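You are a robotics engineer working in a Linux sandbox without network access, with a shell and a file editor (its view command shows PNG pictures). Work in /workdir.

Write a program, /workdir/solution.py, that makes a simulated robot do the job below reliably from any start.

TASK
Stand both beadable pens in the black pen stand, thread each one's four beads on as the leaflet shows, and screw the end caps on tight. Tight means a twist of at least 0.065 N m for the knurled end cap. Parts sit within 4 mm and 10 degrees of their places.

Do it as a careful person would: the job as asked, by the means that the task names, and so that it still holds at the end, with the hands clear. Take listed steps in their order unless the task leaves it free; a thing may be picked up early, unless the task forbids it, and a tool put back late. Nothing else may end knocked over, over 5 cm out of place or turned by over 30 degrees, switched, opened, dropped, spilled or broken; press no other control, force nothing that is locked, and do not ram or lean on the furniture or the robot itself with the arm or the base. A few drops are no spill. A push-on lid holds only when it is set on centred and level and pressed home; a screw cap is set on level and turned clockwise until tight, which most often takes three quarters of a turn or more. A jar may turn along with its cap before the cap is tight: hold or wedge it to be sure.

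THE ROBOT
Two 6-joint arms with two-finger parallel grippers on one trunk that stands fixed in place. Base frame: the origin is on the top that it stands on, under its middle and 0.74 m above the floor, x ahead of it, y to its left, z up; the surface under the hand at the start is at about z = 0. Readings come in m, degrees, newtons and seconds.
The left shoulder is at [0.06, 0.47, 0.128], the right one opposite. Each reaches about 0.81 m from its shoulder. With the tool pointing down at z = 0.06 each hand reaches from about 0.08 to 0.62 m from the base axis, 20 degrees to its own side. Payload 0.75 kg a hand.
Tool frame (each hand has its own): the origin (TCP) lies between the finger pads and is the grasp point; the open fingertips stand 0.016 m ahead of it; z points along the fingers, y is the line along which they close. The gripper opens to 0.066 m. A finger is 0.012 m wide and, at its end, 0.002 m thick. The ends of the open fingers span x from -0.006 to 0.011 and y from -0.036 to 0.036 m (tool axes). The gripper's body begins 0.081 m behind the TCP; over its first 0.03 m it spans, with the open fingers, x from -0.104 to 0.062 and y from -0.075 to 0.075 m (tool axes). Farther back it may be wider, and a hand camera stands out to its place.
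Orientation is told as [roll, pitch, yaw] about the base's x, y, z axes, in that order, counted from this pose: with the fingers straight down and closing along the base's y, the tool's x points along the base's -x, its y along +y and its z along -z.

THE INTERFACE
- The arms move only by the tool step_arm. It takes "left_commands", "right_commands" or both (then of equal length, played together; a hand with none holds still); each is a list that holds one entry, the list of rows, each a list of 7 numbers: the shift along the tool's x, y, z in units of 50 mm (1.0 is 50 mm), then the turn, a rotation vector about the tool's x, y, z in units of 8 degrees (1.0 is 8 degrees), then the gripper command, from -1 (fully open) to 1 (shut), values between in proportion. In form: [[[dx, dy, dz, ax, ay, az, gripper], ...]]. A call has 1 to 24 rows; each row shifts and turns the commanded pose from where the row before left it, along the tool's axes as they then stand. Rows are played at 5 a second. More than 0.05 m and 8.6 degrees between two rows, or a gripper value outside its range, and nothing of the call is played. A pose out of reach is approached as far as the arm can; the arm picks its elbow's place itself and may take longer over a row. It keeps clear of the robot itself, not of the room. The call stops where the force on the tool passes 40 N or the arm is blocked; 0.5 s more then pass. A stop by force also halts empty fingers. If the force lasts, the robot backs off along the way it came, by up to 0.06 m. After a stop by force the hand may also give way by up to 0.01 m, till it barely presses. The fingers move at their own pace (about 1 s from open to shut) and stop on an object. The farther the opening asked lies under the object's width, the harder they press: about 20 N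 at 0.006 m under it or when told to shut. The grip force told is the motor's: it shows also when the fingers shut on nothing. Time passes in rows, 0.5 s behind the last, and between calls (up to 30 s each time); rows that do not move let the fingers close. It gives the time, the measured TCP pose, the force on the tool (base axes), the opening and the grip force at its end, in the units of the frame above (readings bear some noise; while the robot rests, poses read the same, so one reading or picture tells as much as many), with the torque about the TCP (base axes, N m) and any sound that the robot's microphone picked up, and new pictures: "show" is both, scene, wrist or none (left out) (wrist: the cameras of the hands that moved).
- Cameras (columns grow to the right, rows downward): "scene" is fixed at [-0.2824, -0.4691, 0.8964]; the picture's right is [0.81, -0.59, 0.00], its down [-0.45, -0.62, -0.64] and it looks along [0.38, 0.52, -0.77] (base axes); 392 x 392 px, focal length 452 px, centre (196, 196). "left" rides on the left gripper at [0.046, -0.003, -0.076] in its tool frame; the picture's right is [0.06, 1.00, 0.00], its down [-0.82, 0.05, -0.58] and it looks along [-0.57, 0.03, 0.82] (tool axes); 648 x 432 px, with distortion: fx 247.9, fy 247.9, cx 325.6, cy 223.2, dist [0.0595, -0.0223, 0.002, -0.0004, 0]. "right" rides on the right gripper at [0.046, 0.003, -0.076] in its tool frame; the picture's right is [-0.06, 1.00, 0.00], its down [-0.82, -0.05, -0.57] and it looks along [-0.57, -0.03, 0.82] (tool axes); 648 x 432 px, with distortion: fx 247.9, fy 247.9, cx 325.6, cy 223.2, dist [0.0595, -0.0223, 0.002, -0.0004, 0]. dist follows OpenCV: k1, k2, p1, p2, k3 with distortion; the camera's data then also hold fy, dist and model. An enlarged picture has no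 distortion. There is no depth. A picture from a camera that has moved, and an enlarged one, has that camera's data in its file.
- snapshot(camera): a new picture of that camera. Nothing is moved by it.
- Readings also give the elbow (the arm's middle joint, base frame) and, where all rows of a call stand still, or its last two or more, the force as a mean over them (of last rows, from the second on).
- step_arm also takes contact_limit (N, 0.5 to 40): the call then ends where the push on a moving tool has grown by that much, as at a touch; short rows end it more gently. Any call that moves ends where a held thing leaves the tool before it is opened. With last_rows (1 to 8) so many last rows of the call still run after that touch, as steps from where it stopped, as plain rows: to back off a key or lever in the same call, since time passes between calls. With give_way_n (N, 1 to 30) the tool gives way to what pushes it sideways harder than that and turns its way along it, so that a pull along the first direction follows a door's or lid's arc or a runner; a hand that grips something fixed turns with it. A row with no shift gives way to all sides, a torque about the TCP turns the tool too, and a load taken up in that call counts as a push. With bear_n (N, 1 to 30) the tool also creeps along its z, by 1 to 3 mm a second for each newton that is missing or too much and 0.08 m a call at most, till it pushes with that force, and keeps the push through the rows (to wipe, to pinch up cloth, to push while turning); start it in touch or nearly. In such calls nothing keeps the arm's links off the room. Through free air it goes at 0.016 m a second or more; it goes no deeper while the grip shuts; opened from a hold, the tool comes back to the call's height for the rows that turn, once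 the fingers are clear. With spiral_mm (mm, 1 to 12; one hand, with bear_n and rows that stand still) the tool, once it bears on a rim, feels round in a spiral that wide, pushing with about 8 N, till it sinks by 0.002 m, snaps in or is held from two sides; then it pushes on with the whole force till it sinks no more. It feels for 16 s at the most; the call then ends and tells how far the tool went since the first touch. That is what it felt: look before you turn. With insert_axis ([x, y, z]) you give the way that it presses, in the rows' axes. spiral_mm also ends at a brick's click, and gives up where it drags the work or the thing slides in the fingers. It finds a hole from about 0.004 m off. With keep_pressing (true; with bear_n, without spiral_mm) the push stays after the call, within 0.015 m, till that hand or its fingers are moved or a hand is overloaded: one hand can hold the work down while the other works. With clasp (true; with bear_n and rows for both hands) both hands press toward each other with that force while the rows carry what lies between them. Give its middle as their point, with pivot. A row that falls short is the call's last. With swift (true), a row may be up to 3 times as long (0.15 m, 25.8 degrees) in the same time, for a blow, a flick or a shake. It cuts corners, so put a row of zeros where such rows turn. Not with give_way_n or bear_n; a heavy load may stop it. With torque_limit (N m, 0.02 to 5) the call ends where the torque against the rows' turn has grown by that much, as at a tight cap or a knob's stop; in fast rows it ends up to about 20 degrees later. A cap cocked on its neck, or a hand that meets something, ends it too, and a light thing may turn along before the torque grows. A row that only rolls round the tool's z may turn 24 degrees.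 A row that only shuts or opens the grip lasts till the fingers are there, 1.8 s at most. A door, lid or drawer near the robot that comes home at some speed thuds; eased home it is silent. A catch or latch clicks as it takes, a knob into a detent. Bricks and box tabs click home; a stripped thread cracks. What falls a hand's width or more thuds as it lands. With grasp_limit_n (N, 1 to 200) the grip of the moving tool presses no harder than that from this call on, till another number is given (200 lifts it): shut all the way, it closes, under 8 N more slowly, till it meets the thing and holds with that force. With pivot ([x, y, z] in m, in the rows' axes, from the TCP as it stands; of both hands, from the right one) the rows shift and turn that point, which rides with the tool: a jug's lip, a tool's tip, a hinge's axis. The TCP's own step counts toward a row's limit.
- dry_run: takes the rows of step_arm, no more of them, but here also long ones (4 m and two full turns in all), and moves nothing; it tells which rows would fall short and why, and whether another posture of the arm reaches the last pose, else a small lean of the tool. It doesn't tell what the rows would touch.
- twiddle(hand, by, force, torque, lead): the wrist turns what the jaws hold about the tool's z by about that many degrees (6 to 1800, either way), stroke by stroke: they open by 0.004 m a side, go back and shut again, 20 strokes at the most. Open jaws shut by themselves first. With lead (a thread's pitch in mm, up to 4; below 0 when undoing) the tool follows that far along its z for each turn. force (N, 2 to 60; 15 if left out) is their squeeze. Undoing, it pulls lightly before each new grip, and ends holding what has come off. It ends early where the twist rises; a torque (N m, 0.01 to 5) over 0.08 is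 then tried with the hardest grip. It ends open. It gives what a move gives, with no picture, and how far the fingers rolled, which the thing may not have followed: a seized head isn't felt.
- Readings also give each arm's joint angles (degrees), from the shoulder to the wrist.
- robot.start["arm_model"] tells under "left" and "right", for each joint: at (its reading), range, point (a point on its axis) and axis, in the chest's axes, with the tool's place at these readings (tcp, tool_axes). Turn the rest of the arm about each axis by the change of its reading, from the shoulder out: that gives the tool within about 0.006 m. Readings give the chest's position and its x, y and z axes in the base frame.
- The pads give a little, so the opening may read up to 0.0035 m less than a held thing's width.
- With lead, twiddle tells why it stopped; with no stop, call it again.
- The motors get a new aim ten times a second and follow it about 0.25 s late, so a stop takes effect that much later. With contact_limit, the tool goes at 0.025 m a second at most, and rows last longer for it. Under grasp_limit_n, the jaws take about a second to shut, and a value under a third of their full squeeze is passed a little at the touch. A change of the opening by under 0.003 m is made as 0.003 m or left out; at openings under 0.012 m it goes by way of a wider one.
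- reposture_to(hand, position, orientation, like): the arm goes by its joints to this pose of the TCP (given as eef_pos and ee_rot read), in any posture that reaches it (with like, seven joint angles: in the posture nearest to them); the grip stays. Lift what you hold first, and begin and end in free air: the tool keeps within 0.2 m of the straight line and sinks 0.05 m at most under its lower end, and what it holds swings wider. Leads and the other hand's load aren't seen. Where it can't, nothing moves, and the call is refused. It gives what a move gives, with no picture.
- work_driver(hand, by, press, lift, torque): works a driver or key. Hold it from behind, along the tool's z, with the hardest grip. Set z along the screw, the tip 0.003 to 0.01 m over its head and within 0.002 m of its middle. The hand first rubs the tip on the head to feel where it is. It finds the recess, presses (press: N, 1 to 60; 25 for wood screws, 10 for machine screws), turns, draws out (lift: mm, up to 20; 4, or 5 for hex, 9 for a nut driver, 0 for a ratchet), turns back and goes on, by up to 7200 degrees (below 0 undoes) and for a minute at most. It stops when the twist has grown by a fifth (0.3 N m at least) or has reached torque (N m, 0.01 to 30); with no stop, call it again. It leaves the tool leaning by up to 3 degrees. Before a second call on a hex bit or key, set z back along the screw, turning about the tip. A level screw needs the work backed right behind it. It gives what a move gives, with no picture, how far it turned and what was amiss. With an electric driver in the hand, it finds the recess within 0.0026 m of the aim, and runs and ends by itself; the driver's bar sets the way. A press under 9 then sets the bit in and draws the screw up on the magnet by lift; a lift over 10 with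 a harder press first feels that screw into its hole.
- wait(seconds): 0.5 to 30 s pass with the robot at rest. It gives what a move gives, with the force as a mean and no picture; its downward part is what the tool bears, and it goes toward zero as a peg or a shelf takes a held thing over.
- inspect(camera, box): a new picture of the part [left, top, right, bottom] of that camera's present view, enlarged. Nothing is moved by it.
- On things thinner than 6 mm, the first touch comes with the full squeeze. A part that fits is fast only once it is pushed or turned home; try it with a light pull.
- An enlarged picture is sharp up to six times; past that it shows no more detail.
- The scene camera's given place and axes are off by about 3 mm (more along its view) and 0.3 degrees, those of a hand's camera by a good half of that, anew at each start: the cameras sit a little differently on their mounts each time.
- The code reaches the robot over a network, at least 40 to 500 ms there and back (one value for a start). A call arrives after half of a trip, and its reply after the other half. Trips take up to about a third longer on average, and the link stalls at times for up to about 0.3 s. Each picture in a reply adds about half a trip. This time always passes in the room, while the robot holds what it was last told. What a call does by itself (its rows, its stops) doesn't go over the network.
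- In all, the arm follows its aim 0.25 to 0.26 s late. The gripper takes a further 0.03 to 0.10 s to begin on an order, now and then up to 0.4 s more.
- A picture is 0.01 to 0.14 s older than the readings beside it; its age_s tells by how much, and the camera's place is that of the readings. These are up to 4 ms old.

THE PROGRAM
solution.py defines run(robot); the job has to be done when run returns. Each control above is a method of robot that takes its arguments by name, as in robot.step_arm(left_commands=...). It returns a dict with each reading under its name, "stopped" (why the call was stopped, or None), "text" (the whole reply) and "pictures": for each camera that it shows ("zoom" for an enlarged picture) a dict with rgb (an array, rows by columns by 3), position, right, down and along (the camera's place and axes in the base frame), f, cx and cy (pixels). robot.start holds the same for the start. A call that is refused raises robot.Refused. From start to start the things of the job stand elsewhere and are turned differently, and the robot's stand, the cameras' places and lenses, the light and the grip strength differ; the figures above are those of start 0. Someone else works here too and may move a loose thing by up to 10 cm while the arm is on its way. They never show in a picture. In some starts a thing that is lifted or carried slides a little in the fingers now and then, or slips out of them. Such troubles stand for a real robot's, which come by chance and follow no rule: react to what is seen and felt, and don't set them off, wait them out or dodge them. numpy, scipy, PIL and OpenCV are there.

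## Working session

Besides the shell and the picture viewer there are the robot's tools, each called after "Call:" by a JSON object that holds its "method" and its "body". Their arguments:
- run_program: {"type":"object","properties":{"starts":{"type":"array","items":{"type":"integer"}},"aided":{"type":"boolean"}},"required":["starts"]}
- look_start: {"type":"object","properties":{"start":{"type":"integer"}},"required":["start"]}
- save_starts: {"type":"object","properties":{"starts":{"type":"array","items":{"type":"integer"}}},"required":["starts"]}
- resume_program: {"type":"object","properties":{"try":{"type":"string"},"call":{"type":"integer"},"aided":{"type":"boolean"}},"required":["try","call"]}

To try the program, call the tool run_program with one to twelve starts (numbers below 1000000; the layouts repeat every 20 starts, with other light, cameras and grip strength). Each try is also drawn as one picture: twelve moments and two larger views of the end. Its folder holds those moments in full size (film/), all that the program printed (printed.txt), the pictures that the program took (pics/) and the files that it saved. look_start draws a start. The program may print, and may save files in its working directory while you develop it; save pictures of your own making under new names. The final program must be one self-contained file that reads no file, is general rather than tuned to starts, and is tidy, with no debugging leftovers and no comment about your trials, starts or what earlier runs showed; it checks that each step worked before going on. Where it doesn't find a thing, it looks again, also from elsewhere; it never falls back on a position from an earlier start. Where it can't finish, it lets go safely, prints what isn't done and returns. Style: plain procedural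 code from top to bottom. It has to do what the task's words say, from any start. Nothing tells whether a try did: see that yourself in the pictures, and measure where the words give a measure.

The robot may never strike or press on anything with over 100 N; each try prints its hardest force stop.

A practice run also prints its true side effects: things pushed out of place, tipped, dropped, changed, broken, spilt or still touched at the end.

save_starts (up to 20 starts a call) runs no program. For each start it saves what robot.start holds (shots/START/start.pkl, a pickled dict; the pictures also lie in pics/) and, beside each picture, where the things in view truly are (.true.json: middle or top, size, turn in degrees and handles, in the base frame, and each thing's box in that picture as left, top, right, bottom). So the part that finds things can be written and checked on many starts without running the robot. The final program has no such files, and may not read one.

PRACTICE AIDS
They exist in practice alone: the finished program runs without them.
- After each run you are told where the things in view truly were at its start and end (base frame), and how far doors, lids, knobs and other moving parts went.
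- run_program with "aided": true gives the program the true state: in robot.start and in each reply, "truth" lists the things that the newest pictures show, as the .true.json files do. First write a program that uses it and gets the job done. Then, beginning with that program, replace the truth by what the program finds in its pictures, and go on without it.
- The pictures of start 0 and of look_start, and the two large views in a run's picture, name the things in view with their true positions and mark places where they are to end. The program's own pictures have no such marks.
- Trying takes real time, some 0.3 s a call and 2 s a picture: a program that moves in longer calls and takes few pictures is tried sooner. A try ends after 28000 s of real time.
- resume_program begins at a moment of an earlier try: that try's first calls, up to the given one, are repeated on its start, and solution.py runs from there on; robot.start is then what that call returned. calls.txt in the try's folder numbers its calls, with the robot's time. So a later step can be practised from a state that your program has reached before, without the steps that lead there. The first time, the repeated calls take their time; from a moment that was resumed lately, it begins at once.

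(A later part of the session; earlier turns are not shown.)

```bash
cd /workdir/dev; ls; wc -l src/*.py; cat src/10_core.py
```

```text
an_axerr.py
an_axis.py
an_band.py
an_band2.py
an_band3.py
an_big.py
an_board.py
an_cal.py
an_col.py
an_col2.py
an_col3.py
an_colset.py
an_dead.py
an_depth.py
an_dims.py
an_exam.py
an_feas.py
an_fing.py
an_fing2.py
an_fing3.py
an_gold.py
an_inhand.py
an_lag.py
an_load.py
an_lying.py
an_metal.py
an_miss.py
an_model.py
an_model2.py
an_mover.py
an_neg.py
an_parts.py
an_pen.py
an_pencol.py
an_pins.py
an_rod.py
an_self.py
an_show.py
an_slip.py
an_spots.py
an_spots2.py
an_stage.py
an_trim.py
an_tw.py
an_way.py
an_way2.py
base0.py
base1.py
base2.py
brief.py
build.sh
calib.py
calib2.py
ed.py
exp13.py
exp16.py
exp17.py
exp18.py
exp_pin.py
exp_pin2.py
exp_pin3.py
exp_pin4.py
exp_pin5.py
exp_pin6.py
exp_tw.py
exp_tw2.py
f_drop.py
f_mix.py
fing.py
harness.py
kin.py
lib.py
lint.py
logs.py
mock.py
mont.py
moves.py
pics.py
plot.py
rb.py
resume.py
show.py
src
src_v1
src_v2
src_v3
src_v4
src_v5
  237 src/10_core.py
  342 src/20_vision.py
  241 src/30_plan.py
  121 src/40_calibrate.py
  377 src/50_find.py
  252 src/60_handle.py
  119 src/70_mount.py
   82 src/75_screw.py
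  107 src/80_run.py
 1878 total
import cv2
import numpy as np
from scipy.spatial.transform import Rotation

rad, deg = np.radians, np.degrees
X, Y, Z = np.eye(3)
MM = 0.001

# Geometry. A pose is a pair (position, rotation matrix).

DOWN = np.diag([-1.0, 1.0, -1.0])


def norm(v):
    return np.sqrt(np.square(v).sum(-1))


def unit(v):
    return v / (norm(v)[..., None] + 1e-12)


def turn(vector):
    return cv2.Rodrigues(np.asarray(vector, float))[0]


def turn_of(R):
    return Rotation.from_matrix(R).as_rotvec()


def turn_between(a, b):
    """The least turn that takes direction a to direction b."""
    pivot = np.cross(a, b) + 1e-9 * X
    return turn(unit(pivot) * np.arctan2(norm(pivot), a @ b))


def angle_between(a, b):
    return deg(np.arccos(np.clip(a @ b, -1, 1)))


def compose(a, b):
    return a[0] + a[1] @ b[0], a[1] @ b[1]


def inverse(pose):
    return -pose[1].T @ pose[0], pose[1].T


def shifted(pose, shift):
    return pose[0] + shift, pose[1]


def changed(pose, change):
    return pose[0] + change[:3], turn(change[3:]) @ pose[1]


def change_between(a, b):
    return np.r_[b[0] - a[0], turn_of(b[1] @ a[1].T)]


def spread(pose, points):
    return pose[0] + points @ pose[1].T


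def level_pose(x, y, z, yaw):
    return np.array([x, y, z]), turn(Z * yaw)


def tool_turn(yaw, pitch):
    """The tool's rotation; with both angles at 0 degrees the fingers point down."""
    return turn(Z * rad(yaw)) @ turn(Y * rad(pitch)) @ DOWN


# Arms. Joint angles are the read ones: waist, shoulder, elbow, forearm roll, wrist pitch, wrist roll.

JOINTS = [0, 1, 3, 4, 5, 6]
FLANGE = np.array([[0.0, 0, 1], [0, 1, 0], [-1, 0, 0]])
CRANK = np.arctan(0.2)
SAG = rad([0, 2.15, 2.15, 5.8, 2.7, 0])  # per metre of the hand's lever about the joint
FRICTION = rad([0.25, 0.1, 0.1, 0.04, 0.02, 0.3])
FULL_OPENING = 66 * MM


def new_arm(robot, name):
    """An arm as it is drawn; the calibration later moves its base and sets its offsets."""
    model = robot.start["arm_model"][name]
    points = np.array(model["point"])
    side = -np.sign(model["axis"][0][2])
    signs = np.array([-side, 1, 1, -side, 1, -side])
    drawn = {"base": (points[1] + robot.start["chest position"], np.eye(3)), "offset": np.zeros(6),
             "lengths": norm(np.diff([*points[1::2], model["tcp"]], axis=0))}
    arm = {**drawn, "drawn": drawn, "name": name, "side": side, "lead": np.zeros((2, 6)), "grip": -1.0, "load": None, "parked": False,
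           "errors": np.zeros(15), "greys": [], "limits": np.sort(rad(model["range"])[JOINTS] * signs[:, None])}
    take_readings(arm, robot.start)
    drawn["camera"] = compose(inverse(pose_at(drawn, arm["q"])), camera_of(robot.start["pictures"][name]))
    arm["camera"] = arm["mount"] = drawn["camera"]
    return arm


def links(arm, q):
    """The tool's pose, and for each joint a point on its axis and that axis."""
    (shoulder, base), (upper, lower, hand), q = arm["base"], arm["lengths"], q + arm["offset"]
    waist = base @ turn(Z * q[0])
    elbow = shoulder + waist @ turn(Y * (q[1] + CRANK)) @ Z * upper
    fore = waist @ turn(Y * (q[1] + q[2] - np.pi / 2))
    wrist = elbow + fore[:, 0] * lower
    rolled = fore @ turn(X * q[3])
    R = rolled @ turn(Y * q[4]) @ turn(X * q[5]) @ FLANGE
    axes = np.array([base[:, 2], waist[:, 1], waist[:, 1], fore[:, 0], rolled[:, 1], R[:, 2]])
    pivots = np.array([shoulder, shoulder, elbow, wrist, wrist, wrist])
    return (wrist + R[:, 2] * hand, R), pivots, axes


def pose_at(arm, q):
    return links(arm, q)[0]


def tool_pose(arm):
    return pose_at(arm, arm["q"])


def joints_for(arm, pose):
    """Joint angles for a pose of the tool; out of reach the elbow comes out straight."""
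    p, R = compose(inverse(arm["base"]), pose)
    a, b, hand = arm["lengths"]
    reach = p - R[:, 2] * hand
    d = norm(reach)
    inner = np.arccos(np.clip([(a * a + d * d - b * b) / (2 * a * d), (a * a + b * b - d * d) / (2 * a * b)], -1, 1))
    waist = np.arctan2(reach[1], reach[0])
    shoulder = np.arctan2(norm(reach[:2]), reach[2]) - inner[0] - CRANK
    elbow = np.pi - inner[1] + CRANK
    M = (turn(Z * waist) @ turn(Y * (shoulder + elbow - np.pi / 2))).T @ R @ FLANGE.T
    wrist = np.arctan2(M[1, 0], -M[2, 0]), np.arccos(np.clip(M[0, 0], -1, 1)), np.arctan2(M[0, 1], M[0, 2])
    return np.array([waist, shoulder, elbow, *wrist]) - arm["offset"]


def take_readings(arm, reply):
    name = arm["name"]
    R = Rotation.from_euler("xyz", reply[name + "_ee_rot"], degrees=True).as_matrix() @ DOWN
    arm["q"] = joints_for(arm["drawn"], (np.array(reply[name + "_eef_pos"]), R))
    arm["width"], arm["reply"] = reply[name + "_grip_width"], reply


def fix_aim(robot, arm):
    """Rows count from the commanded pose, which no reading tells; this makes it the pose that was last read."""
    name, reply = arm["name"], arm["reply"]
    arm["aim"] = arm["q"]
    take_readings(arm, robot.reposture_to(hand=name, position=reply[name + "_eef_pos"], orientation=reply[name + "_ee_rot"],
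                                          like=reply[name + "_joint angles"]))


def play(robot, arm, aims, **options):
    """Sends the aims as rows; gives why they were stopped, or None."""
    poses = [pose_at(arm["drawn"], q) for q in [arm["aim"], *aims]]
    moves = [compose(inverse(a), b) for a, b in zip(poses, poses[1:])]
    rows = [[*map(float, p / 0.05), *map(float, deg(turn_of(R)) / 8), arm["grip"]] for p, R in moves]
    arm["aim"] = aims[-1]
    for first in range(0, len(rows), 24):
        reply = robot.step_arm(**{arm["name"] + "_commands": [rows[first:first + 24]]}, **options)
        take_readings(arm, reply)
        if reply["stopped"] or "out of reach" in reply["text"]:
            arm["aim"] = arm["q"]
            return reply["stopped"] or "out of reach"
    return None


def steps_between(arm, a, b, stride):
    """Even steps from joint angles a to b, each short enough for one row."""
    count = 1
    while True:
        path = np.linspace(a, b, count + 1)
        poses = [pose_at(arm, q) for q in path]
        changes = np.array([change_between(u, v) for u, v in zip(poses, poses[1:])])
        excess = max(norm(changes[:, :3]).max() / stride, norm(changes[:, 3:]).max() / rad(8))
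        if excess <= 1:
            return list(path[1:])
        count = max(count + 1, int(count * excess))


def aim_for(arm, q, way):
    """The aim that brings the joints, each turning its way, to rest at q: it leads by what gravity and friction take."""
    (_, R), pivots, axes = links(arm, q)
    sag = SAG * np.cross(axes, pivots[5] + 0.1 * R[:, 2] - pivots)[:, 2]
    return q + sag + arm["lead"][0] + way * (FRICTION + 0.55 * np.abs(sag) + arm["lead"][1])


def drive(robot, arm, stations, stride=0.035):
    """Moves through joint angles and learns from what the joints fell short; gives why it was stopped, or None."""
    aims = [arm["aim"]]
    for before, q in zip([arm["q"], *stations], stations):
        way = np.sign(q - before) * (np.abs(q - before) > rad(0.05))
        aims += steps_between(arm, aims[-1], aim_for(arm, q, way), stride)
    stopped = play(robot, arm, aims[1:])
    if not stopped and push_on(arm) < 4:
        short = np.clip(q - arm["q"], -rad(0.5), rad(0.5)) * np.abs(way)
        arm["lead"] = np.clip(arm["lead"] + 0.14 * np.array([short, short * way]), -rad(0.6), rad(0.6))
    return stopped


def push_on(arm):
    """The upward force on the tool."""
    return arm["reply"][arm["name"] + "_force"][2]


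def line_between(arm, start, goal):
    change = change_between(start, goal)
    count = int(norm(change[:3]) / 0.025) + 1
    return [joints_for(arm, changed(start, change * (k + 1) / count)) for k in range(count)]


def slide(robot, arm, goal, stride=0.02):
    """Moves the tool to a pose along a straight line."""
    return drive(robot, arm, line_between(arm, tool_pose(arm), goal), stride)


def trim(robot, arm, point, target, within, within_height, tries=10):
    """Brings a point of the tool onto a target near by. Each joint that turns adds its own error, so only the wrist
    turns and, for the height, the shoulder or the elbow. Gives what is left when it is there or held up."""
    for attempt in range(tries + 1):
        (p, R), pivots, axes = links(arm, arm["q"])
        error = target - (p + R @ point)
        level = bool(abs(error[2]) < within_height)
        note("trim", error, push_on(arm))
        if attempt == tries or (level and norm(error[:2]) < within) or (attempt and push_on(arm) > 5.5):
            return error
        sweeps, options = np.cross(axes, p + R @ point - pivots), []
        for used in [[1, 3, 4], [2, 3, 4]] + [[3, 4]] * level:
            turns = np.zeros(6)
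            turns[used] = np.linalg.lstsq(sweeps[used].T, error, rcond=None)[0]
            options.append((norm(turns @ axes) + 5 * norm((turns @ sweeps - error)[:2]) + 0.01 * len(used), turns))
        turns = min(options, key=lambda option: option[0])[1]
        if drive(robot, arm, [arm["q"] + turns / max(1, np.abs(turns).max() / rad(4))], 0.008):
            return target - spread(tool_pose(arm), point)


def set_opening(robot, arm, opening, **options):
    arm["grip"] = float(1 - 2 * opening / FULL_OPENING)
    return play(robot, arm, [arm["aim"]], **options)
```

```bash
cd /workdir/dev; cat src/30_plan.py src/60_handle.py
```

```text
# Keeping clear. The arm is a set of balls, and all else a set of rounded boxes.

HAND_BODY = np.array([[x, y, -100, 29] for x in (-8, 6) for y in range(-57, 58, 19)] +
                     [[50, 0, -83, 22], [-42, 0, -120, 29], [-80, 0, -127, 40], [0, 0, -145, 48], [0, 0, -195, 50]]) * MM
PEN_BALLS = np.array([[0, 0, z, 9.5 if z == 0 else 6] for z in range(-36, 97, 6)]) * MM
PINS = [(-60, -52), (-60, 0), (-60, 52), (-10, -26), (-10, 26)]
LEAFLET_LEAN = rad(20)
TABLE = level_pose(0, 0, 0, 0)


def hand_balls(opening):
    back = np.array([1, 3, 6, 10, 16, 24, 34, 46, 61, 78]) * MM
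    r = np.minimum(1.5 * MM + 0.22 * back, 20 * MM) / 2
    across = (-2 * MM - 0.28 * back + r, 3 * MM - 0.02 * back, 8 * MM + 0.26 * back - r)
    fingers = [np.c_[x, side * (opening / 2 + 0.05 * back + r), 16 * MM - back, r + 0.04 * back] for x in across for side in (-1, 1)]
    return np.vstack([*fingers, HAND_BODY])


def moved_balls(pose, balls):
    return np.c_[spread(pose, balls[:, :3]), balls[:, 3]]


def laden_balls(arm):
    balls, load = hand_balls(arm["width"]), arm["load"]
    if not load:
        return balls
    return np.vstack([balls, moved_balls(load["in_hand"], PEN_BALLS if load["form"] == "pen" else np.array([[0, 0, 0, 9 * MM]]))])


def box_on(pose, middle, size, rounding=0.0):
    return spread(pose, np.multiply(middle, MM)), pose[1], np.multiply(size, MM / 2), rounding * MM


def workplace(world):
    return np.mean([board[0] for board in world["boards"].values()], 0)


def floors(world):
    """The boxes that loose things can lie on."""
    boxes = [box_on(TABLE, [0, 0, -500], [4000, 4000, 1000])]
    boxes += [box_on(board, [0, 0, 0], [180, 160, 12]) for board in world["boards"].values()]
    boxes += [box_on(board, [58, 0, 25], [33, 33, 50]) for board in world["boards"].values()]
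    return boxes + ([box_on(world["stand"], [0, 0, 24], [56, 140, 48])] if world["stand"] else [])


def fixtures(world):
    """The scene camera's mast, the arms' feet and the leaflet, or the room that the leaflet may take."""
    boxes = [box_on(TABLE, [0, 0, 10], [0, 0, 40], 58), box_on((X * 0.02, turn(Y * rad(-18))), [0, 0, 300], [0, 0, 600], 34)]
    boxes += [box_on(TABLE, arm["base"][0] * [1000, 1000, 0], [100, 100, 0], 55) for arm in world["arms"]]
    if not world["leaflet"]:
        return boxes + [box_on(TABLE, [480, 0, 140], [500, 800, 280])]
    face = compose(world["leaflet"], (np.zeros(3), turn(Y * LEAFLET_LEAN)))
    return boxes + [box_on(face, [0, 0, 142], [0, 430, 284], 6), box_on(world["leaflet"], [150, 0, 135], [100, 430, 270])]


def boxes_of(thing):
    if thing["pose"] is None:
        return []
    if thing["form"] == "pen":
        return [box_on(thing["pose"], [0, 0, 50], [0, 0, 92], 9.5), box_on(thing["pose"], [0, 0, -17], [0, 0, 34], 6)]
    return [box_on(thing["pose"], [0, 0, 0], [0, 0, 0], 9)]


def pins(world):
    return [box_on(board, [x, y, 6], [0, 0, 11], 1.8) for board in world["boards"].values() for x, y in PINS]


def obstacles(world, without=None):
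    """All that the arms must not touch, the walls included, but for one thing."""
    boxes = floors(world) + fixtures(world) + pins(world)
    boxes += [box_on(TABLE, [0, side * 1080, 0], [4000, 1000, 4000]) for side in (-1, 1)]
    boxes += [box_on(board, [940, 0, 0], [1000, 4000, 4000]) for board in world["boards"].values()]
    boxes += [box for thing in world["pens"] + world["parts"] if thing is not without for box in boxes_of(thing)]
    return stacked(boxes)


def stacked(boxes):
    return [np.array(values) for values in zip(*boxes)]


def gaps(balls, boxes):
    """How far each ball is from each box."""
    middles, turns, halves, roundings = boxes
    beyond = np.abs((balls[:, :3] - middles[:, None]) @ turns) - halves[:, None]
    return (norm(np.maximum(beyond, 0)) + np.minimum(beyond.max(-1), 0) - roundings[:, None] - balls[:, 3]).T


def floor_under(world, points):
    height = np.zeros(np.shape(points)[:-1])
    for middle, R, half, _ in floors(world):
        height = np.maximum(height, (middle[2] + half[2]) * (np.abs((points - middle) @ R) < half)[..., :2].all(-1))
    return height


def clearance(arm, q, balls, boxes):
    """The least gap between the arm at these joint angles and the boxes, or between its hand and its upper arm."""
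    pose, (_, shoulder, elbow, wrist, _, _), _ = links(arm, q)
    hand = moved_balls(pose, balls)
    limbs = np.c_[np.vstack([np.linspace(wrist, elbow, 6)[1:], [0.75 * elbow + 0.25 * shoulder]]), np.full(6, 0.045)]
    upper_arm = np.vstack([np.linspace(shoulder, elbow, 5), [shoulder - Z * 0.07]])
    return min(gaps(np.vstack([hand, limbs]), boxes).min(), (norm(hand[:, :3] - upper_arm[:, None]) - hand[:, 3]).min() - 0.09)


def strain(arm, q):
    """0 for an easy posture, growing toward the joints' limits, infinite at them."""
    low, high = arm["limits"].T.copy()
    low[2:5], high[3] = rad([22, -80, 22]), rad(80)
    low[0], high[0] = np.sort(rad([-55, 130]) * -arm["side"])
    room = deg(np.minimum(q - low, high - q))
    return np.inf if room.min() < 4 else float(np.square(np.maximum(1 - room / 25, 0)).sum())


def trouble(arm, poses, balls, boxes):
    """How awkward it is to go through poses that end near things; infinite where it can't be done. Brushing something
    is the last resort."""
    joints = [joints_for(arm, pose) for pose in poses]
    worst = max(strain(arm, q) for q in joints)
    if worst == np.inf or np.ptp(joints, axis=0).max() > 2:
        return np.inf
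    room = np.array([clearance(arm, q, balls, boxes) for q in joints]) / MM
    brushing = 0 if room.min() > 0.7 else 8 - 3 * room.min() if room.min() > -2.5 else np.inf
    return worst + 2 * max(1 - room[:-1].min() / 7, 0) ** 2 + brushing


def holding(point, target, R):
    """The tool's pose that has a point of the tool at the target."""
    return target - R @ point, R


# Getting about

def raised(arm, q, height, least_reach=0.2):
    """The posture with the tool lifted to a height, drawn in or put out as far as the reach asks."""
    p, R = pose_at(arm, q)
    if p[2] >= height:
        return q
    behind = arm["base"][0] + R[:, 2] * arm["lengths"][2]
    wrist = np.r_[p[:2], height] - behind
    flat = norm(wrist[:2])
    wrist[:2] *= np.clip(flat, least_reach, np.sqrt(max(0.585 ** 2 - wrist[2] ** 2, 0.04))) / flat
    lifted = joints_for(arm, (behind + wrist, R))
    lifted[5] = q[5] + (lifted[5] - q[5] + np.pi) % (2 * np.pi) - np.pi
    return np.clip(lifted, arm["limits"][:, 0] + rad(4), arm["limits"][:, 1] - rad(4))


def way_between(arm, start, end, advance):
    """The lowest plain way from one posture to another, or else one where two trees of random postures meet; or None.
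    advance tells how far the arm gets from one posture toward another."""
    for height in (0, 0.05, 0.08, 0.12, 0.17, 0.22, 0.27, 0.33):
        for reach in (0.2, 0.28):
            way = [start, raised(arm, start, height, reach), raised(arm, end, height, reach), end]
            if all(advance(a, b) is b for a, b in zip(way, way[1:])):
                return way
    low, high = np.sort([start, end], 0) + rad([[-20, -35, -25, -25, -25, -60], [20, 5, 25, 25, 25, 60]])
    trees, random = ([[start]], [[end]]), np.random.default_rng(0)
    for count in range(300):
        target = random.uniform(low, high)
        if strain(arm, target) == np.inf:
            continue
        for tree in trees[::1 if count % 2 else -1]:
            branch = min(tree, key=lambda branch: norm(branch[-1] - target))
            target = advance(branch[-1], target)
            tree.append(branch + [target])
        if trees[0][-1][-1] is trees[1][-1][-1]:
            way, rest = [start], trees[0][-1][1:] + trees[1][-1][-2::-1]
            while rest:
                k = next((k for k in range(len(rest) - 1, 0, -1) if advance(way[-1], rest[k]) is rest[k]), 0)
                way, rest = way + [rest[k]], rest[k + 1:]
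            return way
    return None


def travel(robot, world, arm, goal):
    """Takes the tool to a pose by a way that keeps clear; gives why it was stopped, or None."""
    start, end = arm["q"], joints_for(arm, goal)
    boxes, balls = obstacles(world), laden_balls(arm)
    ends = [(q, clearance(arm, q, balls, boxes)) for q in (start, end)]

    def advance(a, b):
        for q in steps_between(arm, a, b, 0.012):
            if clearance(arm, q, balls, boxes) + slack < min(0.02, *(gap + 0.06 * np.abs(q - at).max() for at, gap in ends)):
                return a
            a = q
        return b

    for slack in (3 * MM, 8 * MM, 14 * MM):
        way = way_between(arm, start, end, advance)
        note("way", slack, way)
        if way:
            break
    else:
        return "no clear way"
    for before, q in zip(way, way[1:]):
        if np.abs(q - before).max() > 1e-6:
            stopped = drive(robot, arm, [q], 0.025 if arm["load"] else 0.04)
            if stopped:
                return stopped
    return None


def park(robot, world, arm):
    if not arm["parked"]:
        arm["parked"] = not travel(robot, world, arm, (arm["base"][0] + [0.2, 0, 0.18], DOWN))


def employ(robot, world, arm):
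    """Gets the other arm out of this one's way."""
    for other in world["arms"]:
        if other is not arm:
            park(robot, world, other)
    arm["parked"] = False
    return arm


def nearer_arm(world, point):
    return min(world["arms"], key=lambda arm: norm(arm["base"][0] - point))


def go_and_face(robot, world, arm, point, distance, dislike):
    """Takes the hand's camera to where it sees a point just over the fingertips, from about that distance.
    dislike rates each direction from the point to the camera, with its joint angles. Tells whether it got there."""
    if not arm["load"] and arm["grip"] > -1:
        set_opening(robot, arm, FULL_OPENING)
    boxes, balls, options = obstacles(world), laden_balls(arm), []
    for farther in (1, 1.2):
        sighted = arm["camera"][0] + unit(Z - X * (0.22 if arm["load"] else 0.36)) * distance * farther
        for pitch in range(-30, 46, 15):
            for yaw in range(-180, 180, 20):
                pose = holding(sighted, point, tool_turn(yaw, pitch))
                q, way = joints_for(arm, pose), unit(spread(pose, arm["camera"][0]) - point)
                options.append((dislike(way, q) + strain(arm, q) + farther + 0.15 * norm(q - arm["q"]), pose, q, way))
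    tries = 0
    for cost, pose, q, way in sorted(options, key=lambda option: option[0]):
        sightline = np.c_[point + np.outer(np.arange(0.03, 0.15, 0.01), way), np.full(12, 7 * MM)]
        if cost < np.inf and tries < 3 and clearance(arm, q, balls, boxes) > 0.015 and gaps(sightline, boxes).min() > 0:
            tries += 1
            if not travel(robot, world, arm, pose):
                return True
    return False


# Taking things and setting them down. The fingers always close level and, where they can, across the thing's axis.
# A held thing's lean is the tool's pitch at which its axis would stand upright.

HOLDS = {"round": (3, 0, 10), "faceted": (3, 0, 11), "spacer": (3, 0, 14), "cap": (3, 0, 11), "pen": (3, 0, 8)}
WIDTHS = {"round": (0.012, 0.0183), "faceted": (0.011, 0.0185), "spacer": (0.004, 0.0154), "cap": (0.01, 0.015), "pen": (0.008, 0.0125)}
TOPPLING = {"round": 22, "faceted": 28, "spacer": 40, "cap": 36}  # let go at a greater tilt, a part falls onto its side
SQUEEZE = 15
PITCHES = np.arange(-50, 41, 10)
YAWS = np.arange(0, 360, 15)


def middle_of(thing, pose):
    return spread(pose, Z * BARREL * (thing["form"] == "pen"))


def right_way_up(thing, in_hand):
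    """Beads go on either way up, so their axis is taken to point toward the wrist."""
    flip = thing["form"] not in ("cap", "pen") and in_hand[1][:, 2] @ [-0.2, 0, 1] > 0
    return in_hand[0], in_hand[1] @ DOWN if flip else in_hand[1]


def lean_and_skew(in_hand):
    axis = in_hand[1][:, 2]
    return deg(np.arctan2(axis[0], -axis[2])), deg(np.arcsin(min(abs(axis[1]), 1)))


def tilt_cost(thing, tilt):
    """How much work is left with a thing that is set down at this tilt."""
    if thing["form"] == "pen":
        return abs(tilt - 90) / 5
    off_end = tilt if thing["form"] == "cap" else min(tilt, 180 - tilt)
    return off_end / 20 if off_end < TOPPLING[thing["form"]] else 3 + abs(tilt - 90) / 30


def approach(thing, pose):
    """The poses by which the tool comes to a thing; to a standing pen it comes from above its rod."""
    back = shifted(pose, pose[1][:, 2] * -0.035)
    stands = thing["form"] == "pen" and thing["pose"] is not None and thing["pose"][1][2, 2] > 0.9
    return [shifted(back, Z * 0.065)] * bool(stands) + [back, shifted(pose, pose[1][:, 2] * -0.012), pose]


def setbacks(thing, arm, R):
    """How often this arm, turned about like this, has failed with the thing."""
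    return sum(name == arm["name"] and norm(turn_of(R @ other.T)) < rad(22) for name, other in thing["failures"])


def fitting_in(world, arm, thing, pose, boxes):
    """How awkward it is to open and shut the fingers round a thing, with the pose and the opening that it takes.
    A finger that catches one of a board's pins would drag the board along."""
    best = np.inf, pose, None
    for extra, opening in ((0, 0.032), (0.6, 0.025)):
        balls = np.unique(np.vstack([hand_balls(width) for width in (opening, 0.022, WIDTHS[thing["form"]][1])]), axis=0)
        for higher in (0, 1.5, 3.5):
            at = shifted(pose, Z * higher * MM)
            cost = extra + higher / 4 + 4 * max(1 - gaps(moved_balls(at, balls), stacked(pins(world))).min() / 0.005, 0) ** 2
            if cost < best[0]:
                cost += trouble(arm, [shifted(at, Z * 0.04), *approach(thing, at)], balls, boxes)
                best = min(best, (cost, at, opening), key=lambda option: option[0])
    return best


def choose_grasp(world, thing, pen):
    """The easiest way to take a thing and get on with it: how awkward it is, and the arm, the tool's pose and the opening."""
    form, axis, options = thing["form"], thing["pose"][1][:, 2], []
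    for arm in world["arms"]:
        for yaw in YAWS + deg(np.arctan2(axis[1], axis[0])):
            for pitch in PITCHES:
                pose = holding(np.multiply(HOLDS[form], MM), middle_of(thing, thing["pose"]), tool_turn(yaw, pitch))
                in_hand = right_way_up(thing, compose(inverse(pose), thing["pose"]))
                lean, skew = lean_and_skew(in_hand)
                if form == "pen" and (skew > 18 or 12 < lean < 38 or abs(lean) > 120):
                    continue
                left = np.cos(rad(skew)) * np.cos(rad(lean - np.clip(lean, -45, 40)))
                detour = 4 + (0 if form == "pen" else tilt_cost(thing, deg(np.arccos(left))))
                cost = strain(arm, joints_for(arm, pose)) + (pitch / 45) ** 2 + min(skew, 30) / 20 + 0.2 * arm["parked"]
                cost += setbacks(thing, arm, pose[1]) + 4 * (18 < skew < 72 and form != "round")
                options.append((cost + (0 if can_mount(thing, in_hand) else detour), cost, detour, arm, pose, in_hand))
    best, boxes, onward = (np.inf, None), obstacles(world, thing), {}
    for least, cost, detour, arm, pose, in_hand in sorted(options, key=lambda option: option[0]):
        if least >= best[0]:
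            break
        key = arm["name"], *np.round(in_hand[1][:, 0 if form == "pen" else 2:].ravel() * 20)
        if key not in onward:
            onward[key] = choose_mounting(world, arm, thing, in_hand, pen)[0]
        cost += min(onward[key], detour)
        if cost < best[0]:
            awkward, pose, opening = fitting_in(world, arm, thing, pose, boxes)
            best = min(best, (cost + awkward, (arm, pose, opening)), key=lambda option: option[0])
    return best


def sight_thing(robot, arm, thing, pose):
    """The exact pose of a pen or part near an expected one, from where the hand is; None if it isn't there."""
    if thing["form"] != "pen":
        return sight_part(look(robot, arm, pose[0], 0.02), thing, pose)
    held = thing is arm["load"]
    view = look(robot, arm, pen_points(pose, PEN_POINT, 0.05 if held else ROD_TIP), 0.016)
    for slid in (0, -0.01, 0.01) if held else (0,):
        found, share = sight_pen([view], thing, shifted(pose, pose[1][:, 2] * slid), 12 if held else 0)
        if share > 0.5:
            return found
    return None


def holds(arm):
    narrowest, widest = WIDTHS[arm["load"]["form"]] if arm["load"] else (0, 0)
    return narrowest < arm["width"] < widest


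def sight_load(robot, arm):
    """Sets how the load lies in the fingers; tells whether it was seen there. One picture tells little about depth
    and about small turns of a part, so these count by half."""
    load, tool = arm["load"], tool_pose(arm)
    found = sight_thing(robot, arm, load, compose(tool, load["in_hand"])) if holds(arm) else None
    if found:
        point, R = right_way_up(load, compose(inverse(tool), found))
        ray, before = unit(middle_of(load, (point, R)) - arm["camera"][0]), load["in_hand"][1][:, 2]
        if load["form"] != "pen" and angle_between(R[:, 2], before) < 10:
            R = turn_between(R[:, 2], unit(R[:, 2] + before)) @ R
        load["in_hand"] = point - 0.5 * ray * ((point - load["in_hand"][0]) @ ray), R
        note("load", load["name"], load["in_hand"], arm["width"])
    return found is not None


def lifts_alone(robot, world, arm, thing):
    """Lifts the gripped thing a little, and tells whether the board stayed down. If it didn't, as when one of its
    pins is caught, the hand goes down again."""
    point = thing["pose"][0]
    if not thing["snags"] and gaps(np.r_[point, 9 * MM][None], stacked(pins(world))).min() > 6 * MM:
        return True
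    start, before = tool_pose(arm), follow_board(world, look(robot, arm), point)
    slide(robot, arm, shifted(start, Z * 0.016))
    after = follow_board({"boards": dict(world["boards"])}, look(robot, arm), point)
    note("lift", before, after)
    if (not thing["snags"]) if before is None else (after is not None and after[2] < before[2] + 6 * MM):
        return True
    thing["snags"].append(point)
    slide(robot, arm, start)
    return False


def pick(robot, world, thing, arm, pose, opening):
    """Takes a thing with the tool at a pose, and lifts it; tells whether it did."""
    employ(robot, world, arm)
    set_opening(robot, arm, opening)
    found = not travel(robot, world, arm, approach(thing, pose)[0]) and sight_thing(robot, arm, thing, thing["pose"])
    if not found:
        return False
    shift = middle_of(thing, found) - middle_of(thing, thing["pose"])
    shift[2] = np.clip(shift[2], -0.5 * MM, 3 * MM)
    *_, near, pose = approach(thing, shifted(pose, shift))
    thing["pose"], hold = found, np.multiply(HOLDS[thing["form"]], MM)
    stopped = move_through(robot, arm, approach(thing, pose)[1:-1])
    if not stopped:
        trim(robot, arm, hold, spread(near, hold), 2 * MM, 3 * MM)
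        error = trim(robot, arm, hold, spread(pose, hold), 1.2 * MM, 1.2 * MM)
        stopped = norm(error) > 3.5 * MM
    if not stopped:
        set_opening(robot, arm, 0.0, grasp_limit_n=SQUEEZE)
    note("closed", thing["name"], stopped, arm["width"], compose(inverse(tool_pose(arm)), found))
    (point, R), (narrowest, widest) = compose(inverse(tool_pose(arm)), found), WIDTHS[thing["form"]]
    if stopped or not narrowest < arm["width"] < widest or not lifts_alone(robot, world, arm, thing):
        withdraw(robot, arm, thing, opening)
        return False
    if lean_and_skew((point, R))[1] < 30 and thing["form"] != "round":
        R = turn_between(R[:, 2], unit(R[:, 2] * [1, 0, 1])) @ R
    point = point - Y * middle_of(thing, (point, R))[1]
    thing.update(in_hand=right_way_up(thing, (point, R)), pose=None, sunk=False)
    arm["load"] = thing
    rise(robot, arm, pose[0][2] + (0.06 if thing["form"] == "pen" else 0.04))
    sight_load(robot, arm)
    return True


def rise(robot, arm, height):
    """Lifts the tool straight up to a height."""
    pose = tool_pose(arm)
    return slide(robot, arm, shifted(pose, Z * max(height - pose[0][2], 0)))


def move_through(robot, arm, poses):
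    for pose in poses:
        stopped = slide(robot, arm, pose)
        if stopped:
            return stopped
    return None


def withdraw(robot, arm, thing, opening):
    """Opens the fingers and draws them back the way they came."""
    arm["load"] = None
    set_opening(robot, arm, opening)
    move_through(robot, arm, approach(thing, tool_pose(arm))[-3::-1])


def free_spots(world, arm, pen):
    """Level, free places by the boards that this arm and the one by the pen both reach, with how poor each is, best first."""
    spots = table_grid(workplace(world), (0.32, 0.68), 0.02, 0).reshape(-1, 3)
    spots[:, 2] = floor_under(world, spots)
    size = 70 if arm["load"]["form"] == "pen" else 18
    level = np.all([floor_under(world, spots + step) == spots[:, 2] for step in ring(size, 0, 12)], 0) & (spots[:, 2] < 0.02)
    boxes, balls = obstacles(world), np.c_[spots + Z * 0.01, 0 * spots[:, 0]]
    room = gaps(balls, boxes)[:, 1 + len(world["boards"]):].min(1) - size * MM
    costs = np.where(level & (room > 0.005), 1.5 * np.maximum(1 - room / 0.04, 0) + 0.4 * (spots[:, 2] == 0), np.inf)
    costs += 20 * np.maximum(0.1 - gaps(balls, stacked(fixtures(world))).min(1), 0) + 2 * norm(spots - tool_pose(arm)[0])
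    for hand in (arm, nearer_arm(world, seat_of(world, pen)[0])):
        costs += (np.maximum(np.abs(norm((spots - hand["base"][0])[:, :2]) - 0.39) - 0.11, 0) / 0.06) ** 2
    chosen = []
    for k in np.argsort(costs):
        if len(chosen) < 8 and costs[k] < np.inf and all(norm(spots[k] - spot) > 0.05 for _, spot in chosen):
            chosen.append((costs[k] + 2 * sum(norm(spots[k] - other) < 0.04 for other in arm["load"]["places"]), spots[k]))
    return chosen


def placing_on(world, arm, spot, pen):
    """The best way to put the load on a spot: how awkward it is, the tool's pose and the opening."""
    thing, options = arm["load"], []
    in_hand, outward = thing["in_hand"], unit((spot - nearer_arm(world, seat_of(world, pen)[0])["base"][0]) * [1, 1, 0])
    for R in (tool_turn(yaw, pitch) for yaw in YAWS for pitch in [*PITCHES, np.clip(lean_and_skew(in_hand)[0], -50, 40)]):
        turned = R @ in_hand[1]
        cost = tilt_cost(thing, angle_between(turned[:, 2], Z)) + 2 * abs(turned[:, 2] @ outward) + 0.5 * (1 + R[2, 2])
        target = (spot + Z * (lowest(thing, turned) + 0.8 * MM)) - (middle_of(thing, (0, turned)) * [1, 1, 0])
        options.append((cost, holding(in_hand[0], target, R)))
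    best, boxes = (np.inf, None, None), obstacles(world)
    for cost, pose in sorted(options, key=lambda option: option[0]):
        if cost < best[0] and cost + strain(arm, joints_for(arm, pose)) < best[0]:
            awkward, pose, opening = fitting_in(world, arm, thing, pose, boxes)
            best = min(best, (cost + awkward, pose, opening), key=lambda option: option[0])
    return best


def set_down(robot, world, arm, pen):
    """Puts the load on a free spot, where and as it is easiest to take next time; tells whether it did."""
    thing, options = arm["load"], []
    for poor, spot in free_spots(world, arm, pen):
        awkward, pose, opening = placing_on(world, arm, spot, pen)
        if pose:
            onward = choose_grasp(world, {**thing, "pose": compose(pose, thing["in_hand"])}, pen)[0]
            options.append((poor + awkward + min(onward, 20), pose, opening))
    for cost, pose, opening in sorted(options, key=lambda option: option[0])[:3]:
        note("set down", thing["name"], (cost, (pose, opening)))
        if holds(arm) and not travel(robot, world, arm, shifted(pose, Z * 0.03)) and holds(arm):
            hold = thing["in_hand"][0]
            slide(robot, arm, shifted(pose, Z * 0.01))
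            trim(robot, arm, hold, spread(pose, hold), 3 * MM, 1.2 * MM)
            thing["pose"] = compose(tool_pose(arm), thing["in_hand"])
            thing["places"].append(thing["pose"][0])
            withdraw(robot, arm, thing, opening)
            return True
    return False
```

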